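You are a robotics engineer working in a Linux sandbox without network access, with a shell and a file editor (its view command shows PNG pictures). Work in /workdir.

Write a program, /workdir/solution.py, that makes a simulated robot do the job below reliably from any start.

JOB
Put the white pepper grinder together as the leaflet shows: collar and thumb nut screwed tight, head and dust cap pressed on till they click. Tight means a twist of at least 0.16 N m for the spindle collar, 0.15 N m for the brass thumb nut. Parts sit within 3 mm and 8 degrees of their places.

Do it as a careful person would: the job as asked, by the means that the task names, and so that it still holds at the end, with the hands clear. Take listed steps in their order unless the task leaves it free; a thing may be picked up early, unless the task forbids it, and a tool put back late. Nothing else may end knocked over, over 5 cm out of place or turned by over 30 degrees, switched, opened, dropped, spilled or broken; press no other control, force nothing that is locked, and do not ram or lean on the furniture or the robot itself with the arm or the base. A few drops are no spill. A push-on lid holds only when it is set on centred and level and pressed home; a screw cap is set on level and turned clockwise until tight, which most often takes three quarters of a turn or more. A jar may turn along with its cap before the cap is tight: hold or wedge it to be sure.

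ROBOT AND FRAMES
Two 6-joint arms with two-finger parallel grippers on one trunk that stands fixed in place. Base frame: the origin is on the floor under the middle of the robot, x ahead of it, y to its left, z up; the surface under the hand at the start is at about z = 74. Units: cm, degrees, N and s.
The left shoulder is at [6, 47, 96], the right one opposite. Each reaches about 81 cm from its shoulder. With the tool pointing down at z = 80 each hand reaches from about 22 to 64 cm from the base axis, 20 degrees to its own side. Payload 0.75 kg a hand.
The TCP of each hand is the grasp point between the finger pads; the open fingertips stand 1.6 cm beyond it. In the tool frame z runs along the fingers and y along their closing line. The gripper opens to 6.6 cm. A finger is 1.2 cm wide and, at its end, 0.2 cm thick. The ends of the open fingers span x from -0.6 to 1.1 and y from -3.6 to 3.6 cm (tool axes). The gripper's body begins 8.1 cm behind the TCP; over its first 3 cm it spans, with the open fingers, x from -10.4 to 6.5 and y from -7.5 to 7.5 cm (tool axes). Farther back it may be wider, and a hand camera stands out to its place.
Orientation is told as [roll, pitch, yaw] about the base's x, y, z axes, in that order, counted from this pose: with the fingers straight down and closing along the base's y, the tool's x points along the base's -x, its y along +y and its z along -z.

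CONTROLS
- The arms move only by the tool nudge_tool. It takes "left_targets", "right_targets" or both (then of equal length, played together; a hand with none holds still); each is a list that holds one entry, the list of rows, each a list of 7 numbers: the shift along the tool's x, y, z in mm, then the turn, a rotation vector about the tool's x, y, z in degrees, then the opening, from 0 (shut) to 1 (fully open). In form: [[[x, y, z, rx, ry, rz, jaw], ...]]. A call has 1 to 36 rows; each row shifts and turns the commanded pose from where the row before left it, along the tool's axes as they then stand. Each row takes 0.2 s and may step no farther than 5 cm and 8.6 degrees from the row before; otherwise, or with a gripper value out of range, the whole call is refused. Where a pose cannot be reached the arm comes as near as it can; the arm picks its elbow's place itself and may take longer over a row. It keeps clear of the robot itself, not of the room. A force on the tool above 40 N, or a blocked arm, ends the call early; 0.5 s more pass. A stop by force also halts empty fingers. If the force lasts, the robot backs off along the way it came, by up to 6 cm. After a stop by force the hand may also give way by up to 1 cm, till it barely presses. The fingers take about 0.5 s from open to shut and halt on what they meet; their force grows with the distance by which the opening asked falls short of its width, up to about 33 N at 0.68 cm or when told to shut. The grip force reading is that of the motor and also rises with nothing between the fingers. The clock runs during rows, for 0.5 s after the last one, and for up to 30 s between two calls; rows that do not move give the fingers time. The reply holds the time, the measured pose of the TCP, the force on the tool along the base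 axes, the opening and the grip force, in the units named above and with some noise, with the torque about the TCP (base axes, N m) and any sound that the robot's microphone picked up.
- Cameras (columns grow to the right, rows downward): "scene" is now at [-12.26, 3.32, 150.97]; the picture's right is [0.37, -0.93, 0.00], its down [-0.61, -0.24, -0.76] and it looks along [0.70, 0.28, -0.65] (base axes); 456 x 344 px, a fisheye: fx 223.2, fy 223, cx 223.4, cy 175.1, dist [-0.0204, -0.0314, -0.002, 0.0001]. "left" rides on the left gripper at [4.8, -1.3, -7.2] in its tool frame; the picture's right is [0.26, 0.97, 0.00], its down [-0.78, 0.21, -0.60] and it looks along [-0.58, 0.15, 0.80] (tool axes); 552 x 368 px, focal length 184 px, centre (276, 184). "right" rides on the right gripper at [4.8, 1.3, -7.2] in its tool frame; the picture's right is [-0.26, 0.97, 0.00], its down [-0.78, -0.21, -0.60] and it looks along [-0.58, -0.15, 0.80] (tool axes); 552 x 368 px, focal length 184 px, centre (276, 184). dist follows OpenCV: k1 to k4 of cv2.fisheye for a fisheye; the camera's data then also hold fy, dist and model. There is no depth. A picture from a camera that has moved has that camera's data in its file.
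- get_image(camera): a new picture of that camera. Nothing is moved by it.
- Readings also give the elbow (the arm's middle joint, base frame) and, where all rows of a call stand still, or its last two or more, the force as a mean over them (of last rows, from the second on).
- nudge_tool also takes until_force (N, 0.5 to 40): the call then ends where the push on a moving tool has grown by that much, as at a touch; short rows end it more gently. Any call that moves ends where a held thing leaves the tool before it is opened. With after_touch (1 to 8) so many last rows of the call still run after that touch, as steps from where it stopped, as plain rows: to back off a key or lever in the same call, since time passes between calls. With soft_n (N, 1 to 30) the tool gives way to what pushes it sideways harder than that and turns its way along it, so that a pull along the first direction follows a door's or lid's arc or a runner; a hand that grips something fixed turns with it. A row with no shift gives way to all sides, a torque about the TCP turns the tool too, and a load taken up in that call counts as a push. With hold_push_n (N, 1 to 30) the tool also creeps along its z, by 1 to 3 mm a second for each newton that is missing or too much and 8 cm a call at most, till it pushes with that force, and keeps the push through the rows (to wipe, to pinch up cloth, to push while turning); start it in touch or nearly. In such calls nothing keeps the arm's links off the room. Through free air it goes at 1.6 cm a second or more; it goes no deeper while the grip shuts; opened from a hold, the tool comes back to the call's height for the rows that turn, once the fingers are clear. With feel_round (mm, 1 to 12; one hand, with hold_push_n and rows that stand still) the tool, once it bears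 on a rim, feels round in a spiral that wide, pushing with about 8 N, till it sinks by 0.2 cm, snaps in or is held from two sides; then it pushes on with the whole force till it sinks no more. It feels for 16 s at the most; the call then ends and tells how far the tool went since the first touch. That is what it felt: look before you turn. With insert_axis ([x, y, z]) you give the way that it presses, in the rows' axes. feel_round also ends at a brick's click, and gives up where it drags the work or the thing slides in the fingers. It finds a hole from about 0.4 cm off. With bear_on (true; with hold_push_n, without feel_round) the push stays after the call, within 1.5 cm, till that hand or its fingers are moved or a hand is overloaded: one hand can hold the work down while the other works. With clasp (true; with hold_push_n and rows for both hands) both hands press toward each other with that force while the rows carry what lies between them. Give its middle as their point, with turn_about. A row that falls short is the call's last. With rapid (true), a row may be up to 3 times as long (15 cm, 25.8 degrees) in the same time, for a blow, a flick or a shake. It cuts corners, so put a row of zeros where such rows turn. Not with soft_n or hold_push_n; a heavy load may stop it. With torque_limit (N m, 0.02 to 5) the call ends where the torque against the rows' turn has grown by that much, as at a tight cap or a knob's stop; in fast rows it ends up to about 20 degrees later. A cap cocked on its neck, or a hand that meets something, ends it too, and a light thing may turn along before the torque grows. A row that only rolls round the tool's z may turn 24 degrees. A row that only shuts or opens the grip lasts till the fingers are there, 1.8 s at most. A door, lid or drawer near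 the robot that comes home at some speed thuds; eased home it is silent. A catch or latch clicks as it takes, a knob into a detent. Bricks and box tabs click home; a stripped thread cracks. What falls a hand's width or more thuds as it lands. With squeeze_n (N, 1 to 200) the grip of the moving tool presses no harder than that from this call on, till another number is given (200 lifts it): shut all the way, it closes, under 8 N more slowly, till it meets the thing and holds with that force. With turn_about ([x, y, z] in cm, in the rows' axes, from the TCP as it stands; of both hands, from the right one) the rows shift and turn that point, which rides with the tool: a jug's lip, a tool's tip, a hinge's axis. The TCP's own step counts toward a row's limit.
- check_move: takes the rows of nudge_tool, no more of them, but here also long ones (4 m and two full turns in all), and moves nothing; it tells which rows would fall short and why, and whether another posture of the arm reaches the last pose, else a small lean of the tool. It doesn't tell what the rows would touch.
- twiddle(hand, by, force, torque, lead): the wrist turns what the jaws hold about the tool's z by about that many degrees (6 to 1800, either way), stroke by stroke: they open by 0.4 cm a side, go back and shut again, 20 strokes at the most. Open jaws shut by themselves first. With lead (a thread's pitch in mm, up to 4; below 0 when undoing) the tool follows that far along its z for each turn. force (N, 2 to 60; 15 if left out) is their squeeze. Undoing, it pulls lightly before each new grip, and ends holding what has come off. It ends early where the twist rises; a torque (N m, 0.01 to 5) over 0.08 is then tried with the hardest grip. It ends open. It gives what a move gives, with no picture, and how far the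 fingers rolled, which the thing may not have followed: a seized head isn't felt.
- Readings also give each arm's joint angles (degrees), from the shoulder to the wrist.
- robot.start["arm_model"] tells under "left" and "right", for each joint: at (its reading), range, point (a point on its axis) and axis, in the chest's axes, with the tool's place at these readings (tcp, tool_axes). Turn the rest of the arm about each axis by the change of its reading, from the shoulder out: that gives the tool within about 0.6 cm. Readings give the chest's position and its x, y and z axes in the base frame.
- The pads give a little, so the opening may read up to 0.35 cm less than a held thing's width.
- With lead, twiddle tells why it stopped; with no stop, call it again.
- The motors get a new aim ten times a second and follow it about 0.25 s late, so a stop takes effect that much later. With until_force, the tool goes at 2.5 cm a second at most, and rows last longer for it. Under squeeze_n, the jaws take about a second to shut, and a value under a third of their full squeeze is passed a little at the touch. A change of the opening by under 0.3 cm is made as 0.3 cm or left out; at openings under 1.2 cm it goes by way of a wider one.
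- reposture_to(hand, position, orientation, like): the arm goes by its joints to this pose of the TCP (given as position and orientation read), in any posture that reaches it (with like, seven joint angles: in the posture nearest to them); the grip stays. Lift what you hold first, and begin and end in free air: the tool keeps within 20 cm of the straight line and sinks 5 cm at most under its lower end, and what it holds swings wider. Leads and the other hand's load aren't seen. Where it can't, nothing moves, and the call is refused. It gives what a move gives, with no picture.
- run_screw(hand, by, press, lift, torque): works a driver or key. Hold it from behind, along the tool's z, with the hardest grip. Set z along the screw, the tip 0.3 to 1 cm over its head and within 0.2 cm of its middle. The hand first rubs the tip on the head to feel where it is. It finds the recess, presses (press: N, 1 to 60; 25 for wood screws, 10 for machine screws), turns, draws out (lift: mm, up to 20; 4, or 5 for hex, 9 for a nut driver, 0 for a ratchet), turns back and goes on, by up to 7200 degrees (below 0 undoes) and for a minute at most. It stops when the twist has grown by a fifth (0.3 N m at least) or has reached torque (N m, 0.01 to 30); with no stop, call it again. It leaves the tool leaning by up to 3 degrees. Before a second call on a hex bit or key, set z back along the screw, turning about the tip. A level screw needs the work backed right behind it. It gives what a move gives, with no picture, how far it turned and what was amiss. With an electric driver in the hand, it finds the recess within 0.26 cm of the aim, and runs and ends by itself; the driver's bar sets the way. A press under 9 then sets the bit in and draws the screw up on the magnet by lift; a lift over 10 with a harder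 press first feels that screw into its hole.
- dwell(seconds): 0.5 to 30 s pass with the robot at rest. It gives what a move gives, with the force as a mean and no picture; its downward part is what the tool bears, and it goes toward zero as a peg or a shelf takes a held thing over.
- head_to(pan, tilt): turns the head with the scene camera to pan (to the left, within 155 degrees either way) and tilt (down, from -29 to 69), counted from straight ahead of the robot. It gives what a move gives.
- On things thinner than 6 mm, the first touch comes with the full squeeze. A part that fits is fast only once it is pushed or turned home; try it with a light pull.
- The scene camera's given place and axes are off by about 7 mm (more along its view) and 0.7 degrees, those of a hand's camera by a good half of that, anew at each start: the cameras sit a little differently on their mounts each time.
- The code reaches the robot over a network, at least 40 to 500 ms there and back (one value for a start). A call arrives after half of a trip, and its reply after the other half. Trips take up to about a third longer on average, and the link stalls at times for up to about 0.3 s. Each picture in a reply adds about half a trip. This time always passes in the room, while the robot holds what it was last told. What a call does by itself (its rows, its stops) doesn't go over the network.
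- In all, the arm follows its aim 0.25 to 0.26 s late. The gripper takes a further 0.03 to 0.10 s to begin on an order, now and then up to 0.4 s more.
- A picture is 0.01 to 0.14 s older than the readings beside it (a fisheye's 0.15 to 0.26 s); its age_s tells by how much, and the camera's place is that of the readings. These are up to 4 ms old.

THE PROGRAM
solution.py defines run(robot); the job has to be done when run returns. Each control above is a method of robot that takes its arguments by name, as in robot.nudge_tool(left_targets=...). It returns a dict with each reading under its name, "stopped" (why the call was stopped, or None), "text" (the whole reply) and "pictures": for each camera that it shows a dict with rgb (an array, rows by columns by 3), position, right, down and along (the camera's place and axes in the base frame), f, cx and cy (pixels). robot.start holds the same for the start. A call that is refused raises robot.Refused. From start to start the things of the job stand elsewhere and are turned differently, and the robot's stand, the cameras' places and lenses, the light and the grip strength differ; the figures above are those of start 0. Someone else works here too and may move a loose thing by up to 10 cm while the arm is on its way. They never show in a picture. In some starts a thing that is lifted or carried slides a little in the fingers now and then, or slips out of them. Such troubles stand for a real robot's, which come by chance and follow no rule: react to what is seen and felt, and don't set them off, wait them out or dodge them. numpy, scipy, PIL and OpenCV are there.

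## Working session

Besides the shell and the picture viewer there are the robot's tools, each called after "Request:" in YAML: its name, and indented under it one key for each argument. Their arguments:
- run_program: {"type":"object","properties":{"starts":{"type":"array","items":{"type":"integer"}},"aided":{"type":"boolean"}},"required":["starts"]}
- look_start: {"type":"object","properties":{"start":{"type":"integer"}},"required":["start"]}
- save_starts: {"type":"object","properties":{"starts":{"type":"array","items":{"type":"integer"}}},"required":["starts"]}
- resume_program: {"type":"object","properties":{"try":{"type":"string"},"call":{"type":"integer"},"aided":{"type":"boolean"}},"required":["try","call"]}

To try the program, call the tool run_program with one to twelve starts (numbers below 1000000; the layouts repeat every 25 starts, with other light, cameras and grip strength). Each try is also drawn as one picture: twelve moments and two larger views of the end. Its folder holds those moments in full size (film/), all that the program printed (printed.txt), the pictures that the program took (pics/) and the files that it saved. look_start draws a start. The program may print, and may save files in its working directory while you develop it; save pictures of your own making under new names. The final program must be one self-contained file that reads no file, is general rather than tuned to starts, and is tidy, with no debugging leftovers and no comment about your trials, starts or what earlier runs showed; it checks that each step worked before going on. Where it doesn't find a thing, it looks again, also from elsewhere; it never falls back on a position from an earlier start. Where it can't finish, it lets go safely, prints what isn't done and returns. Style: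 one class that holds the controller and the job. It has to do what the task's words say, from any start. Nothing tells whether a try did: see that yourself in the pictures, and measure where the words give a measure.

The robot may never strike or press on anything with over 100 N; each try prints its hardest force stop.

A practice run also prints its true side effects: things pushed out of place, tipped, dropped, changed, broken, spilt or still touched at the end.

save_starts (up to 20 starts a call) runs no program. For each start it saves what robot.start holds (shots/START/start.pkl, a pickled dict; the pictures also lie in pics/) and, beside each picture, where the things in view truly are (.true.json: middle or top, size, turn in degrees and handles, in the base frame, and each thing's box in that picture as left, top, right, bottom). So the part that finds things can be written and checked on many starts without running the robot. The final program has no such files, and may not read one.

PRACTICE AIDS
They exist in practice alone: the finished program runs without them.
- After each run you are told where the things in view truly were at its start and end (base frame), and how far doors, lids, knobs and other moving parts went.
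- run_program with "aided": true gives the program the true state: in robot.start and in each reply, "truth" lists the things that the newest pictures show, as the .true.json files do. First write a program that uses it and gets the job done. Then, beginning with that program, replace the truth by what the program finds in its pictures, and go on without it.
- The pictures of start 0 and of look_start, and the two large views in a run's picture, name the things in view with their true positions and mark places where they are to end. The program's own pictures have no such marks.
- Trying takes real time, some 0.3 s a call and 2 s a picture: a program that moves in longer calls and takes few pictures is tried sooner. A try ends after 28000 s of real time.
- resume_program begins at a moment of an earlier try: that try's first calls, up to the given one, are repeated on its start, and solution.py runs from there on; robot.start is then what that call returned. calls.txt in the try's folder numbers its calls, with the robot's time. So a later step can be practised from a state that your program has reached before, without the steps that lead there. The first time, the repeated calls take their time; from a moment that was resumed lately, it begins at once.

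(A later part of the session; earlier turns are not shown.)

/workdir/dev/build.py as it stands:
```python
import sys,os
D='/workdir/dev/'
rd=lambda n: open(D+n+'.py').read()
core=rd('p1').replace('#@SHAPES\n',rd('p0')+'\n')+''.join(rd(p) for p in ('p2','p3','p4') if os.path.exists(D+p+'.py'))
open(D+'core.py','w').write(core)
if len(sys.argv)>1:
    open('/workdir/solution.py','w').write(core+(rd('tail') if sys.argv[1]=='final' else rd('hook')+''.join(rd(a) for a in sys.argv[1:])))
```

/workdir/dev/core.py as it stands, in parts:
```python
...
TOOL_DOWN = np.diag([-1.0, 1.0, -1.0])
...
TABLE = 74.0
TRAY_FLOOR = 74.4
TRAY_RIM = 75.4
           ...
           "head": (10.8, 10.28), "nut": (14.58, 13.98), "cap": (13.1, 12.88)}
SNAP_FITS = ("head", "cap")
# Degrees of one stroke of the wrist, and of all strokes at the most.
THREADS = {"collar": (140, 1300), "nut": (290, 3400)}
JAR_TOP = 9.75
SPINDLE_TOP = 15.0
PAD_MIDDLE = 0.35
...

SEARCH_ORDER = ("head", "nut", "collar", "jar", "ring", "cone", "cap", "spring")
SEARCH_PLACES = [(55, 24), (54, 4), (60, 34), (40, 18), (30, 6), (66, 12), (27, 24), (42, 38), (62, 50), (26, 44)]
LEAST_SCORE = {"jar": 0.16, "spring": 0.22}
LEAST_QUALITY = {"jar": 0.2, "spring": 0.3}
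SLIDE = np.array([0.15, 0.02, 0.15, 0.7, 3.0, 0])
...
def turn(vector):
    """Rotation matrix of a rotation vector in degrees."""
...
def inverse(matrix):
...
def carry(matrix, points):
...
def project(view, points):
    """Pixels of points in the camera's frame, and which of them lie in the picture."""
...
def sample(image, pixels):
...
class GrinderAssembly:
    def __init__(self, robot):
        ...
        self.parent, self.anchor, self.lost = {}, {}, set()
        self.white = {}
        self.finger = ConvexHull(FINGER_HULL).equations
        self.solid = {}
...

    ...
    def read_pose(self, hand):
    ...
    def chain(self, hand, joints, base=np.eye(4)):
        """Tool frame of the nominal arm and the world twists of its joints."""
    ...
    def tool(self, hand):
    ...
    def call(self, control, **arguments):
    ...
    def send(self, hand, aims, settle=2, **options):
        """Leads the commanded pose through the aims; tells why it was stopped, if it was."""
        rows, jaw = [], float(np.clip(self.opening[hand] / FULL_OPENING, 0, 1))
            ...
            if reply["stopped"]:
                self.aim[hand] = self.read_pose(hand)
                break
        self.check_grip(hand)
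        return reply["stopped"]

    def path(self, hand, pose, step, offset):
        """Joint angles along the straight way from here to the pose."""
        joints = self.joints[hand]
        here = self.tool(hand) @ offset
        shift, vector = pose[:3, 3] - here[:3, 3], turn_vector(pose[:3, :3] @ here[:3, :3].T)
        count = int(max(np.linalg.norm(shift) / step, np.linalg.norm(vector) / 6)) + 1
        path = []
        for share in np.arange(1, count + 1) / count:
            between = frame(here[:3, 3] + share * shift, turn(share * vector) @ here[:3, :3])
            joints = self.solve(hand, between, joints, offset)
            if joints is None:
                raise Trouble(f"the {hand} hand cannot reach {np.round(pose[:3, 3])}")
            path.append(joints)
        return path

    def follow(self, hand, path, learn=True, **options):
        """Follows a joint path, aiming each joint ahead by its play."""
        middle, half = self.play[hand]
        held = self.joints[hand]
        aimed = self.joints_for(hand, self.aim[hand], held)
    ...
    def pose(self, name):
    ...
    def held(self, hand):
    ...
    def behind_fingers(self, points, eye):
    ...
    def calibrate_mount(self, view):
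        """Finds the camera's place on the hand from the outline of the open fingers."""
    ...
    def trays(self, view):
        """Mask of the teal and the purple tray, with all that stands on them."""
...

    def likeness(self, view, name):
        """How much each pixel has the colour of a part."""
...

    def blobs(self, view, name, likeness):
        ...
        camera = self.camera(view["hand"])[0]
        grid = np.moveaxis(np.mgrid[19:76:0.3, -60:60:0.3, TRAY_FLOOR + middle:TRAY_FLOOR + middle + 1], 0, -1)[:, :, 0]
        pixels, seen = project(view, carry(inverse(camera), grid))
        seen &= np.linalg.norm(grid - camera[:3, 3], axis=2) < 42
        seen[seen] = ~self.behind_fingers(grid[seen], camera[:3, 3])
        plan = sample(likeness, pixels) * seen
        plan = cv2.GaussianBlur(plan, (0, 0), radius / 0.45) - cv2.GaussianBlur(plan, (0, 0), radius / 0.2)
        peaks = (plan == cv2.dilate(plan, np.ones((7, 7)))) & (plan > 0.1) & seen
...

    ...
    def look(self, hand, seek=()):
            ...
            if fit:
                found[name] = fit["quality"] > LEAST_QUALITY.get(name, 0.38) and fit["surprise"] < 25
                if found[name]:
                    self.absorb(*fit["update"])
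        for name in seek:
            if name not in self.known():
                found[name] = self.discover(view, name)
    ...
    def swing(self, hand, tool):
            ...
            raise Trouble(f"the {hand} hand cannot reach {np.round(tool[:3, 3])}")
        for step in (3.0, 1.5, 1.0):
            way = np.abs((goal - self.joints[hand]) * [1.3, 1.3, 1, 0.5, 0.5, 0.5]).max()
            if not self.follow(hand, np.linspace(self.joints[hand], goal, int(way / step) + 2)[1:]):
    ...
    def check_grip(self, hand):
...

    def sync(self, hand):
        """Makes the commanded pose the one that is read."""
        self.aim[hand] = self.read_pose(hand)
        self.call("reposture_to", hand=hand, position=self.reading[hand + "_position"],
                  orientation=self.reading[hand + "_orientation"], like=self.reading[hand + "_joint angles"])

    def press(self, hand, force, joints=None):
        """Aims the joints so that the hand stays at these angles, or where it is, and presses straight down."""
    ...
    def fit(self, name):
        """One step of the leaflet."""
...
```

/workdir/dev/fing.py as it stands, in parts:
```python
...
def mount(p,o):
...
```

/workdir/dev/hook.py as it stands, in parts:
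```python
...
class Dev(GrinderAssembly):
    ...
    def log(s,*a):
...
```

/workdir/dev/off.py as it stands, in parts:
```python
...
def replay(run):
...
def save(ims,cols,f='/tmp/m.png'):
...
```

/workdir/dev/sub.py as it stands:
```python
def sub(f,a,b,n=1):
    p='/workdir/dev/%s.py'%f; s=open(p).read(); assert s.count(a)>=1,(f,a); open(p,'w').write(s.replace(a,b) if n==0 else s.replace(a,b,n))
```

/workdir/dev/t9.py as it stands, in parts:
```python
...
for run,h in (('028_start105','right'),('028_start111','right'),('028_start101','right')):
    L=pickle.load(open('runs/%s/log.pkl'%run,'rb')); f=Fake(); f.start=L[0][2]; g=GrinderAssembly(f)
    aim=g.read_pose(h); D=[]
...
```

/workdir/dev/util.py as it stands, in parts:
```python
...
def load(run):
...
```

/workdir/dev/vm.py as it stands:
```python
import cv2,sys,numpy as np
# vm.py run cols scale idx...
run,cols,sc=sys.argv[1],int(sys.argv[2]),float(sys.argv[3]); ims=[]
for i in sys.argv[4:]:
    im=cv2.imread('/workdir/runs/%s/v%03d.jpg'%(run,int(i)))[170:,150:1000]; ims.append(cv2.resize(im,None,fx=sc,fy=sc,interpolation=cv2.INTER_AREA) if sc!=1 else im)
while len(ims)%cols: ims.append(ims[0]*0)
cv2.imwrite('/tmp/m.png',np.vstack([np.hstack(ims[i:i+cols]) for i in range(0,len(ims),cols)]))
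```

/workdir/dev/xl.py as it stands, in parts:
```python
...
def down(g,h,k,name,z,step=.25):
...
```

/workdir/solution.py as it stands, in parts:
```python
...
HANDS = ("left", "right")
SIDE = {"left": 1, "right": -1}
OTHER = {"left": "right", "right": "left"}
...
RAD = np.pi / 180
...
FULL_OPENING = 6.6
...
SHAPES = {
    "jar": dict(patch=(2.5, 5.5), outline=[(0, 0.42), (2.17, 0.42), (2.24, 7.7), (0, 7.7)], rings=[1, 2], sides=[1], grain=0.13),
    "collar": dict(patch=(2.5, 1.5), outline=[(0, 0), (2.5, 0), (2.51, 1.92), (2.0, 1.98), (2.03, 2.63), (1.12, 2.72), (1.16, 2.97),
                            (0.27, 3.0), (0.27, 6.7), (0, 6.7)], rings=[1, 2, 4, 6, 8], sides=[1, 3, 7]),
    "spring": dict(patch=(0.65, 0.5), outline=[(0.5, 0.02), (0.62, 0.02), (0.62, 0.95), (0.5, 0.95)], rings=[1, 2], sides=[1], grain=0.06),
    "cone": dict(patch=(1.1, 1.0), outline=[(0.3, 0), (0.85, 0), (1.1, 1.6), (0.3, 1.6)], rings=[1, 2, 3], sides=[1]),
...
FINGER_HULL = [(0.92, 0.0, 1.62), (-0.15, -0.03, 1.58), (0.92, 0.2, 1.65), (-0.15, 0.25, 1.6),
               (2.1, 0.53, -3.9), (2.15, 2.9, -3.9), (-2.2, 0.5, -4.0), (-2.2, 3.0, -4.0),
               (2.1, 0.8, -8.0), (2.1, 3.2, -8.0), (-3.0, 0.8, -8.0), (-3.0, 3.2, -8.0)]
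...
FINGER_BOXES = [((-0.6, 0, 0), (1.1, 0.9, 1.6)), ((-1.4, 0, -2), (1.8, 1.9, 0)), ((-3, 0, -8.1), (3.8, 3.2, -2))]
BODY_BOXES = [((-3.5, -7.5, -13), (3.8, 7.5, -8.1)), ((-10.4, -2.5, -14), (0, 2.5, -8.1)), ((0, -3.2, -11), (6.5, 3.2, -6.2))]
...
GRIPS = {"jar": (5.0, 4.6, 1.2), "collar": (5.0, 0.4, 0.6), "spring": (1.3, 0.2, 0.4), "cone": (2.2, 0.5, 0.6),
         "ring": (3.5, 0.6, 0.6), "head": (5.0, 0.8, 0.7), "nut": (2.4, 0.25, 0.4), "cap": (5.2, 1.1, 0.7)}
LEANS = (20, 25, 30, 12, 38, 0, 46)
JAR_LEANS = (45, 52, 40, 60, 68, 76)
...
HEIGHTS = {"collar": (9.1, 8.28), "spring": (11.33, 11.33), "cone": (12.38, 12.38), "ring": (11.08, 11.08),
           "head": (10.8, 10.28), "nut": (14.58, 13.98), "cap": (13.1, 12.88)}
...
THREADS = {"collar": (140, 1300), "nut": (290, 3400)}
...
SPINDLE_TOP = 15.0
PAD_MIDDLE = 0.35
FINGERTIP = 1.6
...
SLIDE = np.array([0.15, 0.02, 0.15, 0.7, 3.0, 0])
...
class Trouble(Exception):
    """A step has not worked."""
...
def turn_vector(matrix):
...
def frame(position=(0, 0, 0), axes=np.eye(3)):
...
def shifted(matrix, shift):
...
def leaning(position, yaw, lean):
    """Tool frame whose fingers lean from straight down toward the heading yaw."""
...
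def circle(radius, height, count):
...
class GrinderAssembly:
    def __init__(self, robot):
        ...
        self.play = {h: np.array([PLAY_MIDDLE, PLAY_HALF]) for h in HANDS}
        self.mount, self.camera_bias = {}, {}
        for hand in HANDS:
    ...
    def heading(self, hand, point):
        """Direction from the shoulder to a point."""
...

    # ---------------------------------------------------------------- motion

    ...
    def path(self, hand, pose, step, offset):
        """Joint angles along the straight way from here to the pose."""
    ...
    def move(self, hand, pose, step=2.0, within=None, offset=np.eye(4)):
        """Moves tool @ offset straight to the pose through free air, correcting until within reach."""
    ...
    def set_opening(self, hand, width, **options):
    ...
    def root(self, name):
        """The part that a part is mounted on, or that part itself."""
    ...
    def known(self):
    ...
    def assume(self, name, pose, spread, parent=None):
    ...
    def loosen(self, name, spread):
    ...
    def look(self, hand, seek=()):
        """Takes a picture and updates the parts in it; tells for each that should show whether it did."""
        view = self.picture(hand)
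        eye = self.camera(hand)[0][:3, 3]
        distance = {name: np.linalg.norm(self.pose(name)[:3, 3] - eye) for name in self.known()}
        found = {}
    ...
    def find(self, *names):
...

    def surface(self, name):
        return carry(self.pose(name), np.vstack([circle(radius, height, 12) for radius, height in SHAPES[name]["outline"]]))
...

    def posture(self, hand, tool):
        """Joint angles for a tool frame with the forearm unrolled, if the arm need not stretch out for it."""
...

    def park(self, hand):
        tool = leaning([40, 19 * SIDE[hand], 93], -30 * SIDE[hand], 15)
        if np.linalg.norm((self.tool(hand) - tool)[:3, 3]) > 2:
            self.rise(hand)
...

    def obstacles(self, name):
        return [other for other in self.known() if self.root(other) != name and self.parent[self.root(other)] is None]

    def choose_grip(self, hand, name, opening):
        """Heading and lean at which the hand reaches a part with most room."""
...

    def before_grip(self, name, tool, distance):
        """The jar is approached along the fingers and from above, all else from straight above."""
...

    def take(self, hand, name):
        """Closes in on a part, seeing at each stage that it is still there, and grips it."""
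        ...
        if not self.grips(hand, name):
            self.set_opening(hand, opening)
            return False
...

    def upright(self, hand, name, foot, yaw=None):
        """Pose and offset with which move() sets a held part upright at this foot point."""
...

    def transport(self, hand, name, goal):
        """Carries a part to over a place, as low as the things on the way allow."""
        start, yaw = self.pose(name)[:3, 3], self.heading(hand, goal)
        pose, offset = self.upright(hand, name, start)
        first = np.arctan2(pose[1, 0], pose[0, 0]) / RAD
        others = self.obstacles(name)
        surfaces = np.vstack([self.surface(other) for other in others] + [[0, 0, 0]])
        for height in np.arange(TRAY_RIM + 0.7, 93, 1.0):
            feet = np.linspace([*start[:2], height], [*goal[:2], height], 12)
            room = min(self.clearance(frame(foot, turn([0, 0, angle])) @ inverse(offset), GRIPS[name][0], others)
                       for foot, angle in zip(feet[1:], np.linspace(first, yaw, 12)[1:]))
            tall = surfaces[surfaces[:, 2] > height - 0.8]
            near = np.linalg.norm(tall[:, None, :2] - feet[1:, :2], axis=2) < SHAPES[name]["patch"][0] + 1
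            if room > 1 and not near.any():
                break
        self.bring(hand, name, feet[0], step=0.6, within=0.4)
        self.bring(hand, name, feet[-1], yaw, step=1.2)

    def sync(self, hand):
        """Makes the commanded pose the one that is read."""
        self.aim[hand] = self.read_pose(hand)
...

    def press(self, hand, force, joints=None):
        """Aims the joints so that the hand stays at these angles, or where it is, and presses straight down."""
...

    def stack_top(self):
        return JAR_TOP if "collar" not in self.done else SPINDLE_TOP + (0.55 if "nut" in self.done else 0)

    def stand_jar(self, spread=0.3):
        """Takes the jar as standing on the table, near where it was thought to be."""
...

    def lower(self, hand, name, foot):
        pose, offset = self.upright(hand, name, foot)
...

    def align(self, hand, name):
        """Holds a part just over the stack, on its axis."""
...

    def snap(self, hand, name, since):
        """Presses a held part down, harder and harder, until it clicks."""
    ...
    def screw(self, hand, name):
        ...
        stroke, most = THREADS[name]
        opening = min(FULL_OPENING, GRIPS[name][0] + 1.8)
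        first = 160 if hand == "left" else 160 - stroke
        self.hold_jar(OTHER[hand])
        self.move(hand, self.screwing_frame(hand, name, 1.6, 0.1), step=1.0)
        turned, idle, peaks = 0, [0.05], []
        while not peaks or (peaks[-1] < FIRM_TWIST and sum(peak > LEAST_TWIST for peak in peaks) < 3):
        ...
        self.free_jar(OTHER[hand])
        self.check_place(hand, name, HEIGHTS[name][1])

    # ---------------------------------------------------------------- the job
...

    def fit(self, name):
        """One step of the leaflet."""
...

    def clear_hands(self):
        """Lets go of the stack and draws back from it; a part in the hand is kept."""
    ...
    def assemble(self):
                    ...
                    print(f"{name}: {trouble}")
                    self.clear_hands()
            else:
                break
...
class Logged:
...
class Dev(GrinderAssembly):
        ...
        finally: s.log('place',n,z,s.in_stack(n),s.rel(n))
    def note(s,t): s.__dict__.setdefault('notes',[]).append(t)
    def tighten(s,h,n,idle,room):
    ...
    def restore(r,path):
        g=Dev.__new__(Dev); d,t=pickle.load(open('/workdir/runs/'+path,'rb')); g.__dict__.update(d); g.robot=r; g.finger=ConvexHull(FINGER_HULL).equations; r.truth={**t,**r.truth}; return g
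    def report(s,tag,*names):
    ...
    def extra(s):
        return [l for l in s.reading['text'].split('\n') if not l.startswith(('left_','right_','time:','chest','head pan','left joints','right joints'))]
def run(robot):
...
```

View /tmp/m.png

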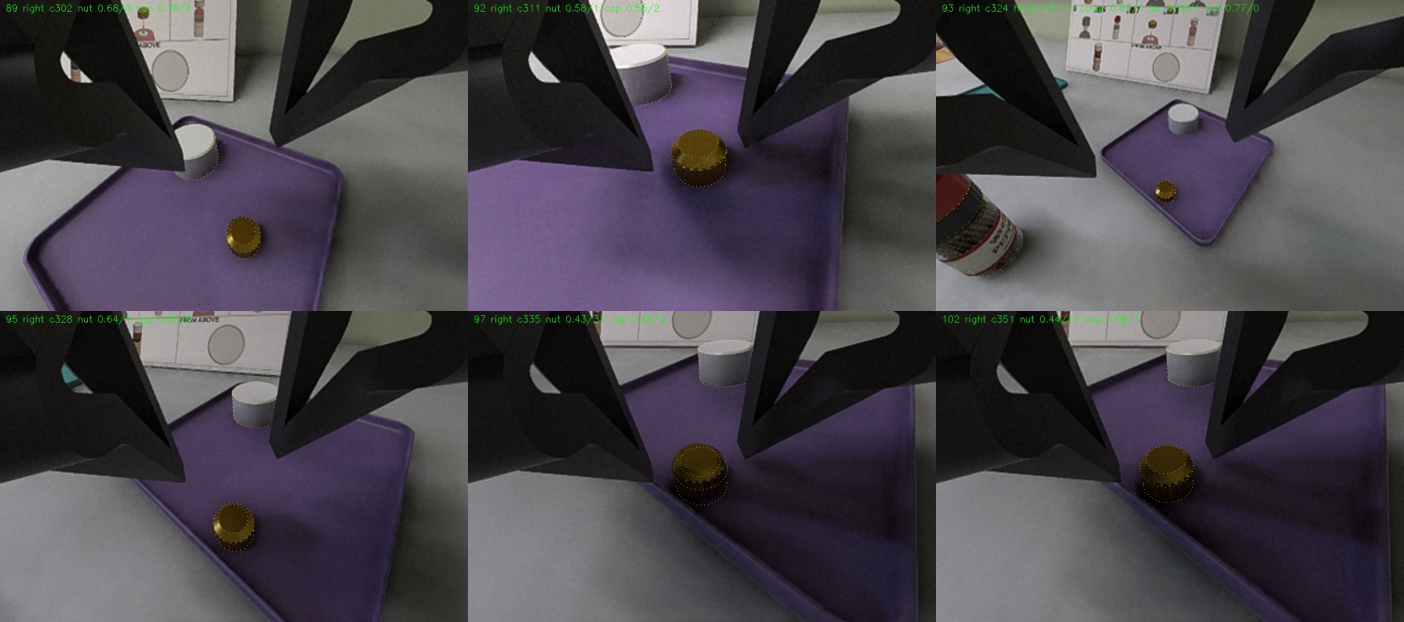

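```bash
cd /workdir; for s in 100 101 102 103 104 105 107 108 110 111; do echo -n "$s: "; grep -h 'FIT' runs/028_start$s/trace.txt | awk '{printf "%s %s, ",$1,$4}'; echo; done; t(){ sed -n "/FIT $2/,\$p" runs/028_start$1/trace.txt | grep -v "\['stops so far[^']*'\]" | grep -v ' look ' | sed -n "$3p" | cut -c1-170; echo; }; t 111 collar 1,40;  t 104 cap 1,8
```

```text
100: c12 jar, c39 collar, c157 spring, c192 cone, c233 ring, c267 head, c310 nut, c356 nut, c379 nut, c406 nut, c533 cap, 
101: c12 jar, c34 collar, c142 spring, c174 cone, c210 ring, c245 head, c296 nut, c351 nut, c376 nut, c395 nut, c414 nut, 
102: c18 jar, c40 collar, c175 spring, c211 cone, c253 ring, c285 head, c406 head, c475 head, c483 head, c508 head, 
103: c18 jar, c41 collar, c215 spring, c261 spring, c261 cone, c296 ring, c349 head, c403 nut, c450 nut, c461 nut, c472 nut, c581 nut, 
104: c12 jar, c45 collar, c163 spring, c214 spring, c214 cone, c249 ring, c285 head, c335 nut, c401 nut, c424 nut, c454 nut, c593 cap, c608 cap, c690 cap, 
105: c27 jar, c49 collar, c159 spring, c196 cone, c235 ring, c272 head, c319 nut, c372 nut, c383 nut, c393 nut, c426 nut, 
107: c30 jar, c54 collar, c177 spring, c211 cone, c258 ring, c309 head, c366 nut, c459 nut, c470 nut, c645 nut, c727 nut, 
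108: c15 jar, c40 collar, c58 collar, c207 spring, c240 cone, c274 ring, c308 head, c359 nut, c425 nut, c448 nut, c475 nut, c502 nut, 
110: c15 jar, c38 collar, c150 spring, c183 cone, c228 ring, c262 head, c300 nut, c321 nut, c360 nut, c433 nut, c519 nut, 
111: c18 jar, c41 collar, c118 collar, c200 collar, c279 collar, c356 collar, c480 spring, c513 cone, c544 ring, c580 head, c708 head, c802 nut, c849 nut, c860 nut, c906 nut, 
c41 === FIT collar
c41 grip ('left', 'collar') [-19.19  20.  ]
c49 take left collar False 6.6 0.0 [51.5  31.17 74.41] (array([51.8, 30.9, 74.4]), 0)
c53 spot collar 0.38 [51.52 31.16 74.4 ] (array([51.8, 30.9, 74.4]), 0)
c53 grip ('left', 'collar') [-19.19  20.  ]
c61 take left collar False 6.6 0.0 [51.51 31.18 74.41] (array([51.8, 30.9, 74.4]), 0)
c65 spot collar 0.40 [51.56 31.18 74.4 ] (array([51.8, 30.9, 74.4]), 0)
c65 grip ('left', 'collar') [-19.14  20.  ]
c75 take left collar False 6.6 0.1 [51.52 31.19 74.41] (array([51.8, 30.9, 74.4]), 0)
c79 spot collar 0.39 [51.57 31.17 74.4 ] (array([51.8, 30.9, 74.4]), 0)
c79 grip ('left', 'collar') [-19.15  20.  ]
c87 take left collar False 6.6 0.1 [51.52 31.19 74.41] (array([51.8, 30.9, 74.4]), 0)
c91 spot collar 0.40 [51.56 31.17 74.4 ] (array([51.8, 30.9, 74.4]), 0)
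c91 grip ('left', 'collar') [-19.16  20.  ]
c99 take left collar False 6.6 0.1 [51.52 31.19 74.41] (array([51.8, 30.9, 74.4]), 0)
c103 spot collar 0.39 [51.56 31.18 74.4 ] (array([51.8, 30.9, 74.4]), 0)
c103 grip ('left', 'collar') [-19.14  20.  ]
c111 take left collar False 6.6 0.0 [51.53 31.21 74.41] (array([51.8, 30.9, 74.4]), 0)
c118 === FIT collar
c120 spot collar 0.41 [51.56 31.18 74.4 ] (array([51.8, 30.9, 74.4]), 0)
c120 grip ('left', 'collar') [-19.15  20.  ]
c128 take left collar False 6.6 0.0 [51.52 31.2  74.41] (array([51.8, 30.9, 74.4]), 0)
c132 spot collar 0.39 [51.55 31.17 74.4 ] (array([51.8, 30.9, 74.4]), 0)
c132 grip ('left', 'collar') [-19.16  20.  ]
c140 take left collar False 6.6 0.0 [51.53 31.2  74.41] (array([51.8, 30.9, 74.4]), 0)
c144 spot collar 0.39 [51.56 31.19 74.4 ] (array([51.8, 30.9, 74.4]), 0)
c144 grip ('left', 'collar') [-19.13  20.  ]
c154 take left collar False 6.6 0.0 [51.53 31.21 74.41] (array([51.8, 30.9, 74.4]), 0)
c158 spot collar 0.40 [51.56 31.19 74.4 ] (array([51.8, 30.9, 74.4]), 0)
c158 grip ('left', 'collar') [-19.13  20.  ]
c166 take left collar False 6.6 0.0 [51.53 31.21 74.41] (array([51.8, 30.9, 74.4]), 0)
c170 spot collar 0.41 [51.58 31.19 74.4 ] (array([51.8, 30.9, 74.4]), 0)
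c170 grip ('left', 'collar') [-19.12  20.  ]
c179 take left collar False 6.6 0.0 [51.53 31.21 74.4 ] (array([51.8, 30.9, 74.4]), 0)
c183 spot collar 0.40 [51.57 31.19 74.4 ] (array([51.8, 30.9, 74.4]), 0)
c183 grip ('left', 'collar') [-19.14  20.  ]
c193 take left collar False 6.6 0.1 [51.55 31.21 74.41] (array([51.8, 30.9, 74.4]), 0)
c200 === FIT collar
c202 spot collar 0.40 [51.58 31.2  74.4 ] (array([51.8, 30.9, 74.4]), 0)
c202 grip ('left', 'collar') [-19.12  20.  ]

c593 === FIT cap
c594 EVENT nudge_tool ['right_targets'] ["right hand out of reach, approached as far as the arm can: row 7 (row 7: the arm can't take that pose from this posture; short b
c594 grip ('right', 'cap') [23.74 20.  ]
c595 EVENT nudge_tool ['right_targets'] ["right hand out of reach, approached as far as the arm can: row 1 (row 1: the arm can't take that pose from this posture; short b
c597 EVENT nudge_tool ['right_targets'] ["right hand out of reach, approached as far as the arm can: row 1 (row 1: the arm can't take that pose from this posture; short b
c606 EVENT nudge_tool ['right_targets'] ["right hand out of reach, approached as far as the arm can: row 1 (row 1: the arm can't take that pose from this posture; short b
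c608 === FIT cap
c609 grip ('right', 'cap') [23.75 20.  ]
```

```bash
cd /workdir; python - <<'E'
import glob,re,collections,numpy as np
Q=collections.defaultdict(list)
for f in glob.glob('runs/028*/trace.txt'):
    for l in open(f):
        if ' look ' in l:
            for n,q,s in re.findall(r'!?([a-z]+) (\d\.\d\d)/(\d+)',l): Q[n].append(float(q))
for n,q in Q.items(): print(n,np.histogram(q,np.r_[0:.6:.05,1])[0])
E
grep -m4 'look left' <(sed -n '/FIT collar/,$p' runs/028_start111/trace.txt) | cut -c1-120;  python dev/vm.py 028_start111 2 0.7 11 14
```

```text
collar [  2   1   5   9  19  23  63  59 175 400 280 291]
ring [  0   0   5   9  12  13   8  10  12  31  57 565]
cone [  4   4   8   6   9  10   8  26  23  39  37 500]
spring [  0   0   0   0   0   5  17  42 105 156 132  95]
head [  0   1   7   6   9   7   2   4  27 103 156 287]
nut [  1   0   4   2   3   8   7   9  14  39  46 191]
jar [ 90  64  61  58  74 126 142 150 135  65  34  27]
cap [  0   6  16   9   0   0   0   7   9   6   8 219]
c43 look left v11 collar 0.49/1 ring 0.73/0 cone 0.81/0 spring 0.44/0
c45 look left v12 collar 0.47/1 ring 0.77/0 cone 0.80/0 spring 0.43/0
c47 look left v13 collar 0.46/1 ring 0.74/0 cone 0.81/0 spring 0.50/0
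c49 look left v14 !collar 0.36/1 ring 0.69/1 cone 0.75/0 spring 0.53/1
```

View /tmp/m.png

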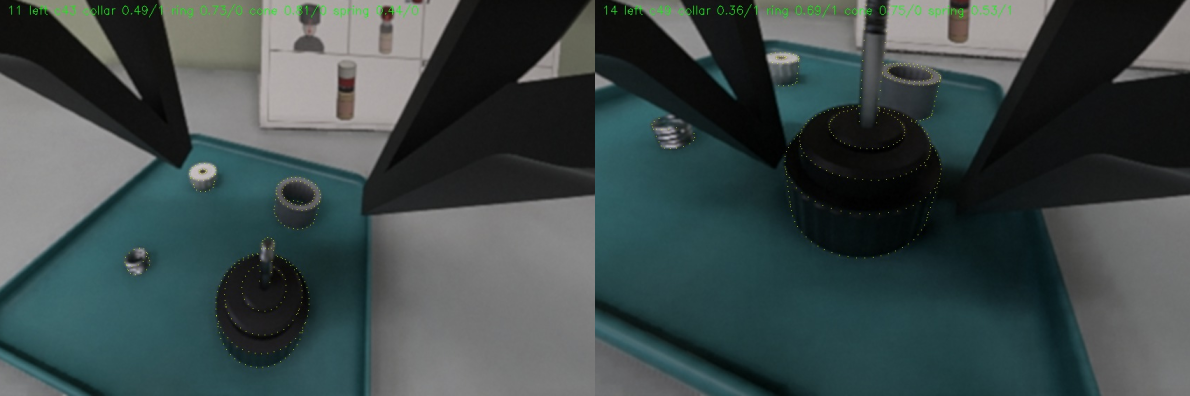

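```bash
cd /workdir
cd dev; python - <<'E'
from sub import sub
# ---- constants
sub('p0','''LEAST_QUALITY = {"jar": 0.2, "spring": 0.3}''','''LEAST_QUALITY = {"jar": 0.13, "collar": 0.25, "spring": 0.26}''')
sub('p0','''SNAP_FITS = ("head", "cap")
''','''# Heights of the edges that a part's foot has to pass on its way down.
ENTRIES = {"collar": [9.75], "spring": [15.0], "cone": [15.0], "ring": [15.0],
           "head": [15.0, 10.95], "nut": [15.0], "cap": [15.55, 13.9]}
# Opening of the fingers that press a snap fit home from above.
SNAP_FITS = {"head": 3.3, "cap": 2.6}
''')
sub('p0','''JAR_TOP = 9.75
''','')
sub('p0','''
SEARCH_ORDER''','''ROBOT_FRONT = np.mgrid[17.5:18, -60:60:1.5, 76:85:2].reshape(3, -1).T
PLAN = np.moveaxis(np.mgrid[19:76:0.3, -60:60:0.3], 0, -1)

SEARCH_ORDER''')
# ---- motion
sub('p1','''        self.white = {}
''','''        self.white, self.rims = {}, np.zeros(PLAN.shape[:2], bool)
''')
sub('p1','''                self.aim[hand] = self.read_pose(hand)
                break
        self.check_grip(hand)
        return reply["stopped"]
''','''                self.aim[hand] = self.read_pose(hand)
                break
            if "out of reach" in reply["text"]:
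                self.sync(hand)
                break
        self.check_grip(hand)
        return bool(reply["stopped"]) or "out of reach" in reply["text"]

    def reposture(self, hand, pose, joints):
        """Goes by the joints to a commanded pose; tells whether the robot agreed to."""
        angles = Rotation.from_matrix(pose[:3, :3] @ TOOL_DOWN).as_euler("xyz", degrees=True)
        try:
            self.call("reposture_to", hand=hand, position=pose[:3, 3].tolist(), orientation=angles.tolist(),
                      like=np.insert(joints, 2, 0).tolist())
        except self.robot.Refused:
            return False
        self.aim[hand] = self.read_pose(hand) if self.reading["stopped"] else pose
        return True

    def sync(self, hand):
        """Makes the commanded pose the one that is read."""
        self.aim[hand] = self.read_pose(hand)
        self.reposture(hand, self.aim[hand], self.joints[hand])
''')
sub('p1','tells why it was stopped, if it was.','tells whether it was stopped on the way.')
sub('p3','''    def sync(self, hand):
        """Makes the commanded pose the one that is read."""
        self.aim[hand] = self.read_pose(hand)
        self.call("reposture_to", hand=hand, position=self.reading[hand + "_position"],
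                  orientation=self.reading[hand + "_orientation"], like=self.reading[hand + "_joint angles"])

''','')
sub('p3','''        for step in (3.0, 1.5, 1.0):
''','''        pitches = self.joints[hand][4], goal[4]
        if min(pitches) < 10 and max(pitches) > -10:
            self.reposture(hand, self.chain(hand, goal - self.play[hand][0])[0], goal)
        for step in (3.0, 1.5, 1.0):
''')
# ---- plan view, rims
sub('p2','''        grid = np.moveaxis(np.mgrid[19:76:0.3, -60:60:0.3, TRAY_FLOOR + middle:TRAY_FLOOR + middle + 1], 0, -1)[:, :, 0]
        pixels, seen = project(view, carry(inverse(camera), grid))
        seen &= np.linalg.norm(grid - camera[:3, 3], axis=2) < 42
        seen[seen] = ~self.behind_fingers(grid[seen], camera[:3, 3])
        plan = sample(likeness, pixels) * seen
''','''        grid, plan, seen = self.plan_view(view, likeness, TRAY_FLOOR + middle)
''')
sub('p2','''    def likeness(self''','''    def plan_view(self, view, image, height):
        """A level grid over the table, an image's values on it, and where the camera sees it."""
        camera = self.camera(view["hand"])[0]
        grid = np.dstack([PLAN, np.full(PLAN.shape[:2], height)])
        pixels, seen = project(view, carry(inverse(camera), grid))
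        seen &= np.linalg.norm(grid - camera[:3, 3], axis=2) < 42
        seen[seen] = ~self.behind_fingers(grid[seen], camera[:3, 3])
        return grid, sample(image, pixels) * seen, seen

    def map_rims(self, view):
        """Notes where the trays' rims run, as far as the picture shows it."""
        _, low, seen_low = self.plan_view(view, self.trays(view), TABLE + 0.5)
        _, high, seen_high = self.plan_view(view, self.trays(view), TRAY_RIM)
        seen = cv2.erode(np.uint8(seen_low & seen_high), np.ones((9, 9))) > 0
        inside = low & high
        self.rims[seen] = (inside > cv2.erode(inside, np.ones((5, 5))))[seen]

    def likeness(self''')
sub('p3','''                found[name] = fit["quality"] > LEAST_QUALITY.get(name, 0.38) and fit["surprise"] < 25
''','''                merit = fit["quality"] - 0.008 * fit["surprise"]
                found[name] = merit > LEAST_QUALITY.get(name, 0.33) and fit["surprise"] < 25
''')
sub('p3','''        for name in seek:
''','''        if not self.held(hand) and eye[2] > 88 and self.tool(hand)[0, 3] > 38:
            self.map_rims(view)
        for name in seek:
''')
E
cat > t10.py <<'E'
from off import *
ims=[]
for run in ('028_start100','028_start103','028_start106','028_start110'):
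    g,T,gen=replay('runs/'+run); L=pickle.load(open('runs/%s/log.pkl'%run,'rb'))
    for i,v in enumerate(gen):
        if i<2: g.calibrate_mount(v)
        else: g.map_rims(v)
        if i==3: break
    im=np.dstack([g.rims*255]*3).astype('u1'); im=cv2.resize(im,None,fx=2,fy=2,interpolation=0)
    tr={t['name']:t for _,_,o in L[:30] for t in o.get('truth') or [] if 'tray' in t['name']}
    for t in tr.values():
        sz=np.array(t['size'][:2]); print(t['name'],t['size'],t['centre'],t['yaw'])
        c=np.array([[1,1],[1,-1],[-1,-1],[-1,1]])*sz/2@turn([0,0,t['yaw']])[:2,:2].T+t['centre'][:2]
        cv2.polylines(im,[np.int32((c-[19,-60])[:,::-1]/.3*2+1)],True,(0,0,255))
    ims.append(im[120:350,60:740])
save(ims,2)
E
cd ..; python dev/t10.py
```

```text
teal tray [20.0, 20.0, 1.4] [56.7, 21.4, 74.7] -106.0
purple tray [20.0, 20.0, 1.4] [59.2, -26.4, 74.7] -75.0
purple tray [20.0, 20.0, 1.4] [54.3, -16.5, 74.7] -92.0
teal tray [20.0, 20.0, 1.4] [56.7, 33.0, 74.7] -108.0
teal tray [20.0, 20.0, 1.4] [55.8, 31.3, 74.7] -95.0
purple tray [20.0, 20.0, 1.4] [56.1, -17.2, 74.7] -85.0
purple tray [20.0, 20.0, 1.4] [55.0, -14.6, 74.7] -107.0
teal tray [20.0, 20.0, 1.4] [56.0, 31.4, 74.7] -98.0
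```

View /tmp/m.png

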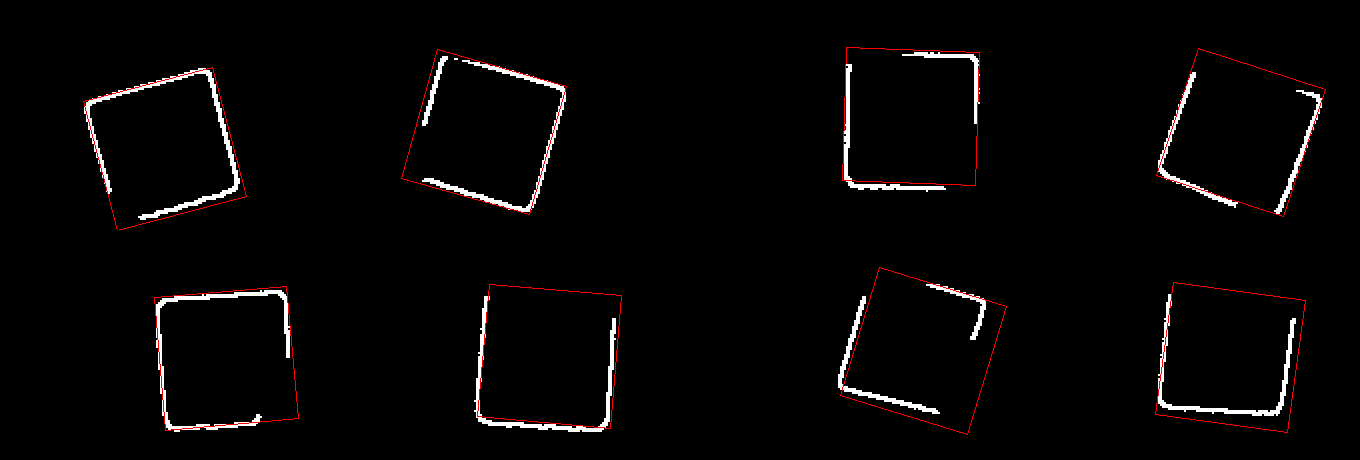

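```bash
cd /workdir/dev; python - <<'E'
from sub import sub
def cut(f,a,b,new):
    p='/workdir/dev/%s.py'%f; s=open(p).read(); i=s.index(a); j=s.index(b,i) if b else len(s); open(p,'w').write(s[:i]+new+s[j:])
open('sub.py','a').write('''def cut(f,a,b,new):
    p='/workdir/dev/%s.py'%f; s=open(p).read(); i=s.index(a); j=s.index(b,i) if b else len(s); open(p,'w').write(s[:i]+new+s[j:])
''')
sub('p3','''        if not self.held(hand) and eye[2] > 88 and self.tool(hand)[0, 3] > 38:
            self.map_rims(view)
        for name in seek:
            if name not in self.known():
''','''        if seek:
            self.map_rims(view)
        for name in seek:
            if not found.get(name):
''')
sub('p3','''"""Takes a picture and updates the parts in it; tells for each that should show whether it did."""''',
'''"""Takes a picture and updates the parts in it; tells for each that should show whether it did.

        The parts to seek are searched for all over the picture if they are not at their places.
        """''')
cut('p3','    def surface(self','    def posture(','''    def surface(self, names):
        """Points on the surfaces of parts."""
        return np.vstack([np.zeros((0, 3))] + [carry(self.pose(name), circle(radius, height, 12))
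                                               for name in names for radius, height in SHAPES[name]["outline"]])

    def obstacles(self, name):
        """Points on everything that stands about, apart from a part and what it bears."""
        others = [other for other in self.known()
                  if name not in (other, self.root(other)) and self.parent[self.root(other)] is None]
        rims = PLAN[self.rims][::2]
        return np.vstack([self.surface(others), np.c_[rims, np.full(len(rims), TRAY_RIM)], ROBOT_FRONT])

    def clearance(self, tool, opening, points, fingers=True):
        """Least distance from the hand to the points, and from its body to the level of the trays' rims."""
        boxes = np.array(BODY_BOXES, float)
        lowest = tool[2, 3] + np.minimum(boxes[:, 0] * tool[2, :3], boxes[:, 1] * tool[2, :3]).sum(1).min()
        if fingers:
            finger = np.array(FINGER_BOXES) + [0, opening / 2, 0]
            boxes = np.vstack([boxes, finger, finger * [1, -1, 1]])
        outside = np.abs(carry(inverse(tool), points)[:, None] - boxes.mean(1)) - np.abs(boxes[:, 1] - boxes[:, 0]) / 2
        distance = np.linalg.norm(outside.clip(0), axis=2) + outside.max(2).clip(None, 0)
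        return min(distance.min(), lowest - TRAY_RIM)

''')
cut('p3','    def obstacles(self, name):\n        return','    def before_grip','''    def choose_grip(self, hand, name):
        """Heading and lean at which the open hand reaches a part with most room."""
        obstacles = self.obstacles(name)
        own = self.surface([part for part in self.known() if name in (part, self.root(part))])
        options = []
        for rank, lean in enumerate(JAR_LEANS if name == "jar" else LEANS):
            for swing in range(-90, 91, 15):
                yaw = self.heading(hand, self.pose(name)[:3, 3]) + swing
                tool = self.grip_frame(name, yaw, lean)
                way = [self.before_grip(name, tool, distance) for distance in (0, 2, 4, 7, 10)]
                room = min(self.clearance(pose, self.opening[hand], obstacles) for pose in way)
                room = min(room, self.clearance(tool, self.opening[hand], own, fingers=False) + 0.5)
                cost = abs(swing) / 60 + 0.2 * rank - 2 * min(room, 1.2) - 6 * min(room, 0.3)
                options.append((cost, room, swing, yaw, lean, way))
        for _, room, swing, yaw, lean, way in sorted(options, key=lambda option: option[0]):
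            postures = [self.posture(hand, pose) if room > -0.35 else None for pose in (way[0], way[-1])]
            if all(joints is not None and (swing == 0 or abs(joints[4]) > 24) for joints in postures):
                return yaw, lean
        raise Trouble(f"the {hand} hand has no way to take the {name}")

''')
cut('p3','    def take(self','    def upright(','''    def open_for(self, name):
        return min(FULL_OPENING, GRIPS[name][0] + 1.6)

    def take(self, hand, name):
        """Closes in on a part, seeing on the way that it is still there, and grips it."""
        self.opening[hand] = self.open_for(name)
        for _ in range(3):
            yaw, lean = self.choose_grip(hand, name)
            above = self.before_grip(name, self.grip_frame(name, yaw, lean), 10)
            if self.is_at(hand, above):
                break
            self.swing(hand, above)
            if not self.look(hand, seek=[] if self.parent[name] else [name]).get(name):
                return False
        else:
            return False
        for distance, step, within in ((6, 1.5, None), (2.8, 1.0, 0.4), (0, 0.4, 0.15)):
            self.move(hand, self.before_grip(name, self.grip_frame(name, yaw, lean), distance), step, within)
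            if not self.look(hand).get(name, True) and distance:
                return False
        self.set_opening(hand, 0)
        if not self.grips(hand, name):
            self.set_opening(hand, self.open_for(name))
            return False
        self.hold(hand, name)
        return True

    def hand_for(self, name):
        """The hand that holds a part, else the nearer one that is free."""
        if self.parent[name] in HANDS:
            return self.parent[name]
        hand = "left" if self.pose(name)[1, 3] > 0 else "right"
        return OTHER[hand] if self.held(hand) else hand

    def fetch(self, name):
        """Gets a part into a hand, looking for it anew whenever it is not where it was."""
        for _ in range(4):
            self.find(name)
            hand = self.hand_for(name)
            if self.held(hand) == name:
                return hand
            apart = {each: np.linalg.norm((self.pose(name) - self.tool(each))[:2, 3]) for each in HANDS}
            if name == "jar" or apart[OTHER[hand]] < 24:
                self.park(OTHER[hand])
            if apart[hand] > 20 or self.tool(hand)[2, 2] > -0.6:
                self.park(hand)
            if self.take(hand, name):
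                return hand
            self.lost.add(name)
            self.move(hand, self.before_grip(name, self.tool(hand), 5), step=1.0)
        raise Trouble(f"the {name} cannot be picked up")

''')
cut('p3','    def transport(self','    def press(','''    def transport(self, hand, name, goal):
        """Carries a part to over a place, as low as the things on the way allow."""
        start, yaw = self.pose(name)[:3, 3], self.heading(hand, goal)
        pose, offset = self.upright(hand, name, start)
        first = np.arctan2(pose[1, 0], pose[0, 0]) / RAD
        if name == "jar":
            yaw += first - self.heading(hand, start)
        obstacles = self.obstacles(name)
        for height in np.arange(TABLE + 1.6 if name == "jar" else TRAY_RIM + 1.3, 93, 1.0):
            feet = np.linspace([*start[:2], height], [*goal[:2], height], 12)
            room = min(self.clearance(frame(foot, turn([0, 0, angle])) @ inverse(offset), GRIPS[name][0], obstacles)
                       for foot, angle in zip(feet[1:], np.linspace(first, yaw, 12)[1:]))
            tall = obstacles[obstacles[:, 2] > height - 1.1]
            near = np.linalg.norm(tall[:, None, :2] - feet[1:, :2], axis=2) < SHAPES[name]["patch"][0] + 1.5
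            if room > 1 and not near.any():
                break
        self.bring(hand, name, feet[0], step=0.6, within=0.4)
        self.bring(hand, name, feet[-1], yaw, step=1.0)

''')
cut('p3','    def park(self','    def choose_grip','''    def is_at(self, hand, tool):
        miss = inverse(self.tool(hand)) @ tool
        return np.linalg.norm(miss[:3, 3]) < 2 and np.linalg.norm(turn_vector(miss[:3, :3])) < 8

    def park(self, hand):
        tool = leaning([40, 19 * SIDE[hand], 93], -30 * SIDE[hand], 15)
        if not self.is_at(hand, tool):
            self.rise(hand)
            self.swing(hand, tool)

''')
# ---- p4
cut('p4','    def stack_top(','    def stand_jar','')
sub('p4','if np.linalg.norm((self.tool(hand) - tool)[:3, 3]) > 2:','if not self.is_at(hand, tool):')
cut('p4','    def align(self','    # ---------------------------------------------------------------','''    def align(self, hand, name, height):
        """Holds a part on the stack's axis at a height."""
        for _ in range(4):
            self.bring(hand, name, self.on_axis(height), step=0.5, within=0.08)
            self.see_held(hand, name)
            if np.hypot(*self.in_stack(name)[:2]) < 0.09:
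                return

    def sink(self, hand, name, height):
        """Lowers a part along the stack's axis; tells whether it got to the height."""
        self.lower(hand, name, self.on_axis(height - 0.15))
        if self.in_stack(name)[2] > height + 0.35:
            self.lower(hand, name, self.on_axis(height - 0.35))
            self.see_held(hand, name)
        return self.in_stack(name)[2] < height + 0.4

    def slide_on(self, hand, name):
        """Leads a part past the edges of the stack to where it rests; tells whether it got there."""
        rest = HEIGHTS[name][0]
        for entry in ENTRIES[name]:
            self.align(hand, name, entry + 0.45)
            if entry - rest > 1.5 and not self.sink(hand, name, entry - 0.7):
                return False
        return self.sink(hand, name, rest)

    def set_on(self, hand, name):
        """Carries a held part over the stack, sets it on and lets go."""
        above, rest = ENTRIES[name][0] + 1.8, HEIGHTS[name][0]
        if np.hypot(*self.in_stack(name)[:2]) > 3:
            beside = self.on_axis(above) + [8, 11 * SIDE[hand], 0]
            self.transport(hand, name, beside)
            self.watch(OTHER[hand])
            self.bring(hand, name, beside)
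            self.loosen(name, SLIDE)
            self.look(hand)
        for _ in range(3):
            self.bring(hand, name, self.on_axis(above), self.heading(hand, self.on_axis(0)), step=1.0)
            self.watch(OTHER[hand])
            self.loosen(name, SLIDE)
            self.see_held(hand, name)
            if self.slide_on(hand, name):
                break
            self.bring(hand, name, self.on_axis(above - 1.2), step=0.4)
            self.stand_jar()
        else:
            raise Trouble(f"the {name} does not go on")
        self.press(hand, 0)
        self.assume(name, self.pose("jar") @ frame([0, 0, rest]), [0.06, 0.06, 0.2, 1.5, 1.5, 0], "jar")
        self.set_opening(hand, self.open_for(name))
        self.stand_jar()
        self.draw_up(hand)

    def take_off(self, hand, name):
        """Lifts a part that sits badly off the stack, while the other hand holds the jar down."""
        self.hold_jar(OTHER[hand])
        if not self.take(hand, name):
            raise Trouble(f"the {name} cannot be taken off again")
        self.bring(hand, name, self.on_axis(ENTRIES[name][0] + 1.8), step=0.4)
        self.free_jar(OTHER[hand])

    def draw_up(self, hand):
        """Lifts the open fingers straight up, clear of the stack."""
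        tool = self.tool(hand)
        self.move(hand, shifted(tool, [0, 0, max(0, self.on_axis(SPINDLE_TOP + 4.2)[2] - tool[2, 3])]), step=0.7)

    def sits(self, hand, name, lowest, highest):
        """Looks whether a part on the stack stands straight, with its foot between these heights."""
        slack = 0.7 if name == "spring" else 0.3
        for spread in ([0, 0, 0.1, 0, 0, 0], [0, 0, 0.4, 0, 0, 0], [0.1, 0.1, 0.8, 3, 3, 0], [0.3, 0.3, 1.5, 8, 8, 0]):
            self.loosen(name, spread)
            if any([self.look(each).get(name) for each in (hand, OTHER[hand])]):
                straight = self.pose(name)[2, 2] > np.cos(25 * slack * RAD)
                return straight and lowest - slack < self.in_stack(name)[2] < highest + slack
        self.assume(name, frame(self.on_axis(0) + [5, 5 * SIDE[hand], 0]), [3, 3, 0, 0, 0, 0])
        self.lost.add(name)
        raise Trouble(f"the {name} is not on the grinder")

    def clicked(self):
        return any("snap" in sound or "click" in sound for sound in self.sounds)

    def push_home(self, hand, name):
        """Presses on a part's top with the fingertips, harder and harder, until it clicks."""
        def fingertips(gap):
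            height = self.in_stack(name)[2] + np.max(SHAPES[name]["outline"], axis=0)[1] + gap
            tcp = self.on_axis(height + FINGERTIP)
            return leaning(tcp, self.heading(hand, tcp), 0) @ frame([-PAD_MIDDLE, 0, 0])

        self.opening[hand] = SNAP_FITS[name]
        self.move(hand, fingertips(1.3), step=1.0)
        self.look(hand)
        self.move(hand, fingertips(0.35), step=0.3, within=0.12)
        joints = self.path(hand, fingertips(0), 1, np.eye(4))[-1]
        for force in range(4, 30, 3):
            if self.press(hand, force, joints) or self.clicked():
                break
        self.press(hand, 0)
        self.stand_jar()
        self.draw_up(hand)
        self.loosen(name, [0.05, 0.05, 0.4, 2, 2, 0])

''')
sub('p4','''        opening = min(FULL_OPENING, GRIPS[name][0] + 1.8)
''','')
sub('p4','self.set_opening(hand, opening)','self.set_opening(hand, self.open_for(name))')
sub('p4','''        self.check_place(hand, name, HEIGHTS[name][1])
''','')
sub('p4','''        self.hold_jar(OTHER[hand])
        self.move(hand, self.screwing_frame''','''        self.hold_jar(OTHER[hand])
        self.opening[hand] = self.open_for(name)
        self.move(hand, self.screwing_frame''')
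cut('p4','    def fit(self','    def clear_hands','''    def mount(self, name):
        """Gets a part to rest on the stack, and a hand to stand over it; gives that hand."""
        self.find(name)
        hand = self.hand_for(name)
        if self.parent[name] == "jar":
            self.watch(OTHER[hand])
            self.swing(hand, self.grip_frame(name, self.heading(hand, self.on_axis(0)), 20, self.on_axis(SPINDLE_TOP + 3)))
        else:
            self.watch(OTHER[hand])
            hand = self.fetch(name)
            self.sounds.clear()
            self.set_on(hand, name)
        rest, home = HEIGHTS[name]
        if not self.sits(hand, name, home, rest):
            self.take_off(hand, name)
            self.set_on(hand, name)
            if not self.sits(hand, name, home, rest):
                raise Trouble(f"the {name} does not sit straight")
        return hand

    def fit(self, name):
        """One step of the leaflet."""
        self.place_jar()
        if name == "jar":
            return
        hand, home = self.mount(name), HEIGHTS[name][1]
        if name in THREADS:
            self.screw(hand, name)
        elif name in SNAP_FITS and not self.clicked():
            self.push_home(hand, name)
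            if not self.clicked():
                self.take_off(hand, name)
                raise Trouble(f"the {name} has not clicked")
        if (name in THREADS or name in SNAP_FITS) and not self.sits(hand, name, home, home):
            raise Trouble(f"the {name} is not home")
        self.park(hand)

''')
sub('p4','''                    self.clear_hands()
''','''                    self.clear_hands()
''')
sub('p1','self.mount','self.lens',0); sub('p2','self.mount','self.lens',0)
# ---- hooks
cut('hook','    def align(s','    def lower(s','''    def align(s,h,n,z):
        super().align(h,n,z); s.log('aligned',n,s.in_stack(n),s.rel(n))
''')
cut('hook','    def snap(s','    def note(s,t)','''    def push_home(s,h,n):
        c=len(s.robot.log); super().push_home(h,n); F=[o[h+'_force'] for m,k,o in s.robot.log[c:] if m=='nudge_tool']
        s.log('push',n,s.clicked(),F); s.note('%s:%s%.0f'%(n,'snap' if s.clicked() else 'NOSNAP',max(f[2] for f in F)))
    def sits(s,h,n,*z):
        o=None
        try: o=super().sits(h,n,*z); return o
        finally: s.log('sits',n,o,z,s.in_stack(n),'tilt %.0f'%(np.arccos(min(1,s.pose(n)[2,2]))/RAD),s.rel(n))
''')
sub('hook',"if not l.startswith(('left_'","if not l.startswith(('stops so far','left_'")
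sub('hook',"g.finger=ConvexHull(FINGER_HULL).equations; ","g.finger=ConvexHull(FINGER_HULL).equations; g.__dict__.setdefault('rims',np.zeros(PLAN.shape[:2],bool)); g.lens=g.__dict__.pop('mount',None) or g.lens; ")
E
cat > x16.py <<'E'
def run(robot):
    r = Logged(robot); g = Dev.restore(r,'028_start102/ck_head285.pkl'); h='right'; n='head'
    try:
        g.watch('left'); g.fetch(n); g.sounds.clear()
        for off in (0.2,0.33,0):
            def sink(hand,name,height):
                if height>11.5: return Dev.sink(g,hand,name,height)
                o=np.array([.7,.7,0])*off
                g.bring(hand,name,g.on_axis(11.35)+o,step=.3,within=.08); g.lower(hand,name,g.on_axis(height-.15)+o); g.look('left'); print('off',off,g.in_stack(n),g.rel(n)); return True
            g.sink=sink
            g.set_on(h,n); print('sits',g.sits(h,n,10.28,10.8),g.in_stack(n),g.rel(n))
            if off: g.take_off(h,n)
        del g.sink
        g.push_home(h,n); print(g.clicked(),g.sits(h,n,10.28,10.28),g.rel(n)); g.park(h); g.done.append(n)
        for n in ('nut','cap'): g.fit(n); g.done.append(n)
    finally:
        r.log=[(n,k,{a:b for a,b in o.items() if a!='pictures'}) for i,(n,k,o) in enumerate(r.log)]; r.save()
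        print(*getattr(g,'notes',[]))
E
cd ..; python dev/build.py x16; python -m pyflakes solution.py 2>/dev/null | head; python -c "import ast;ast.parse(open('solution.py').read())"
```

```text
(no output)
```

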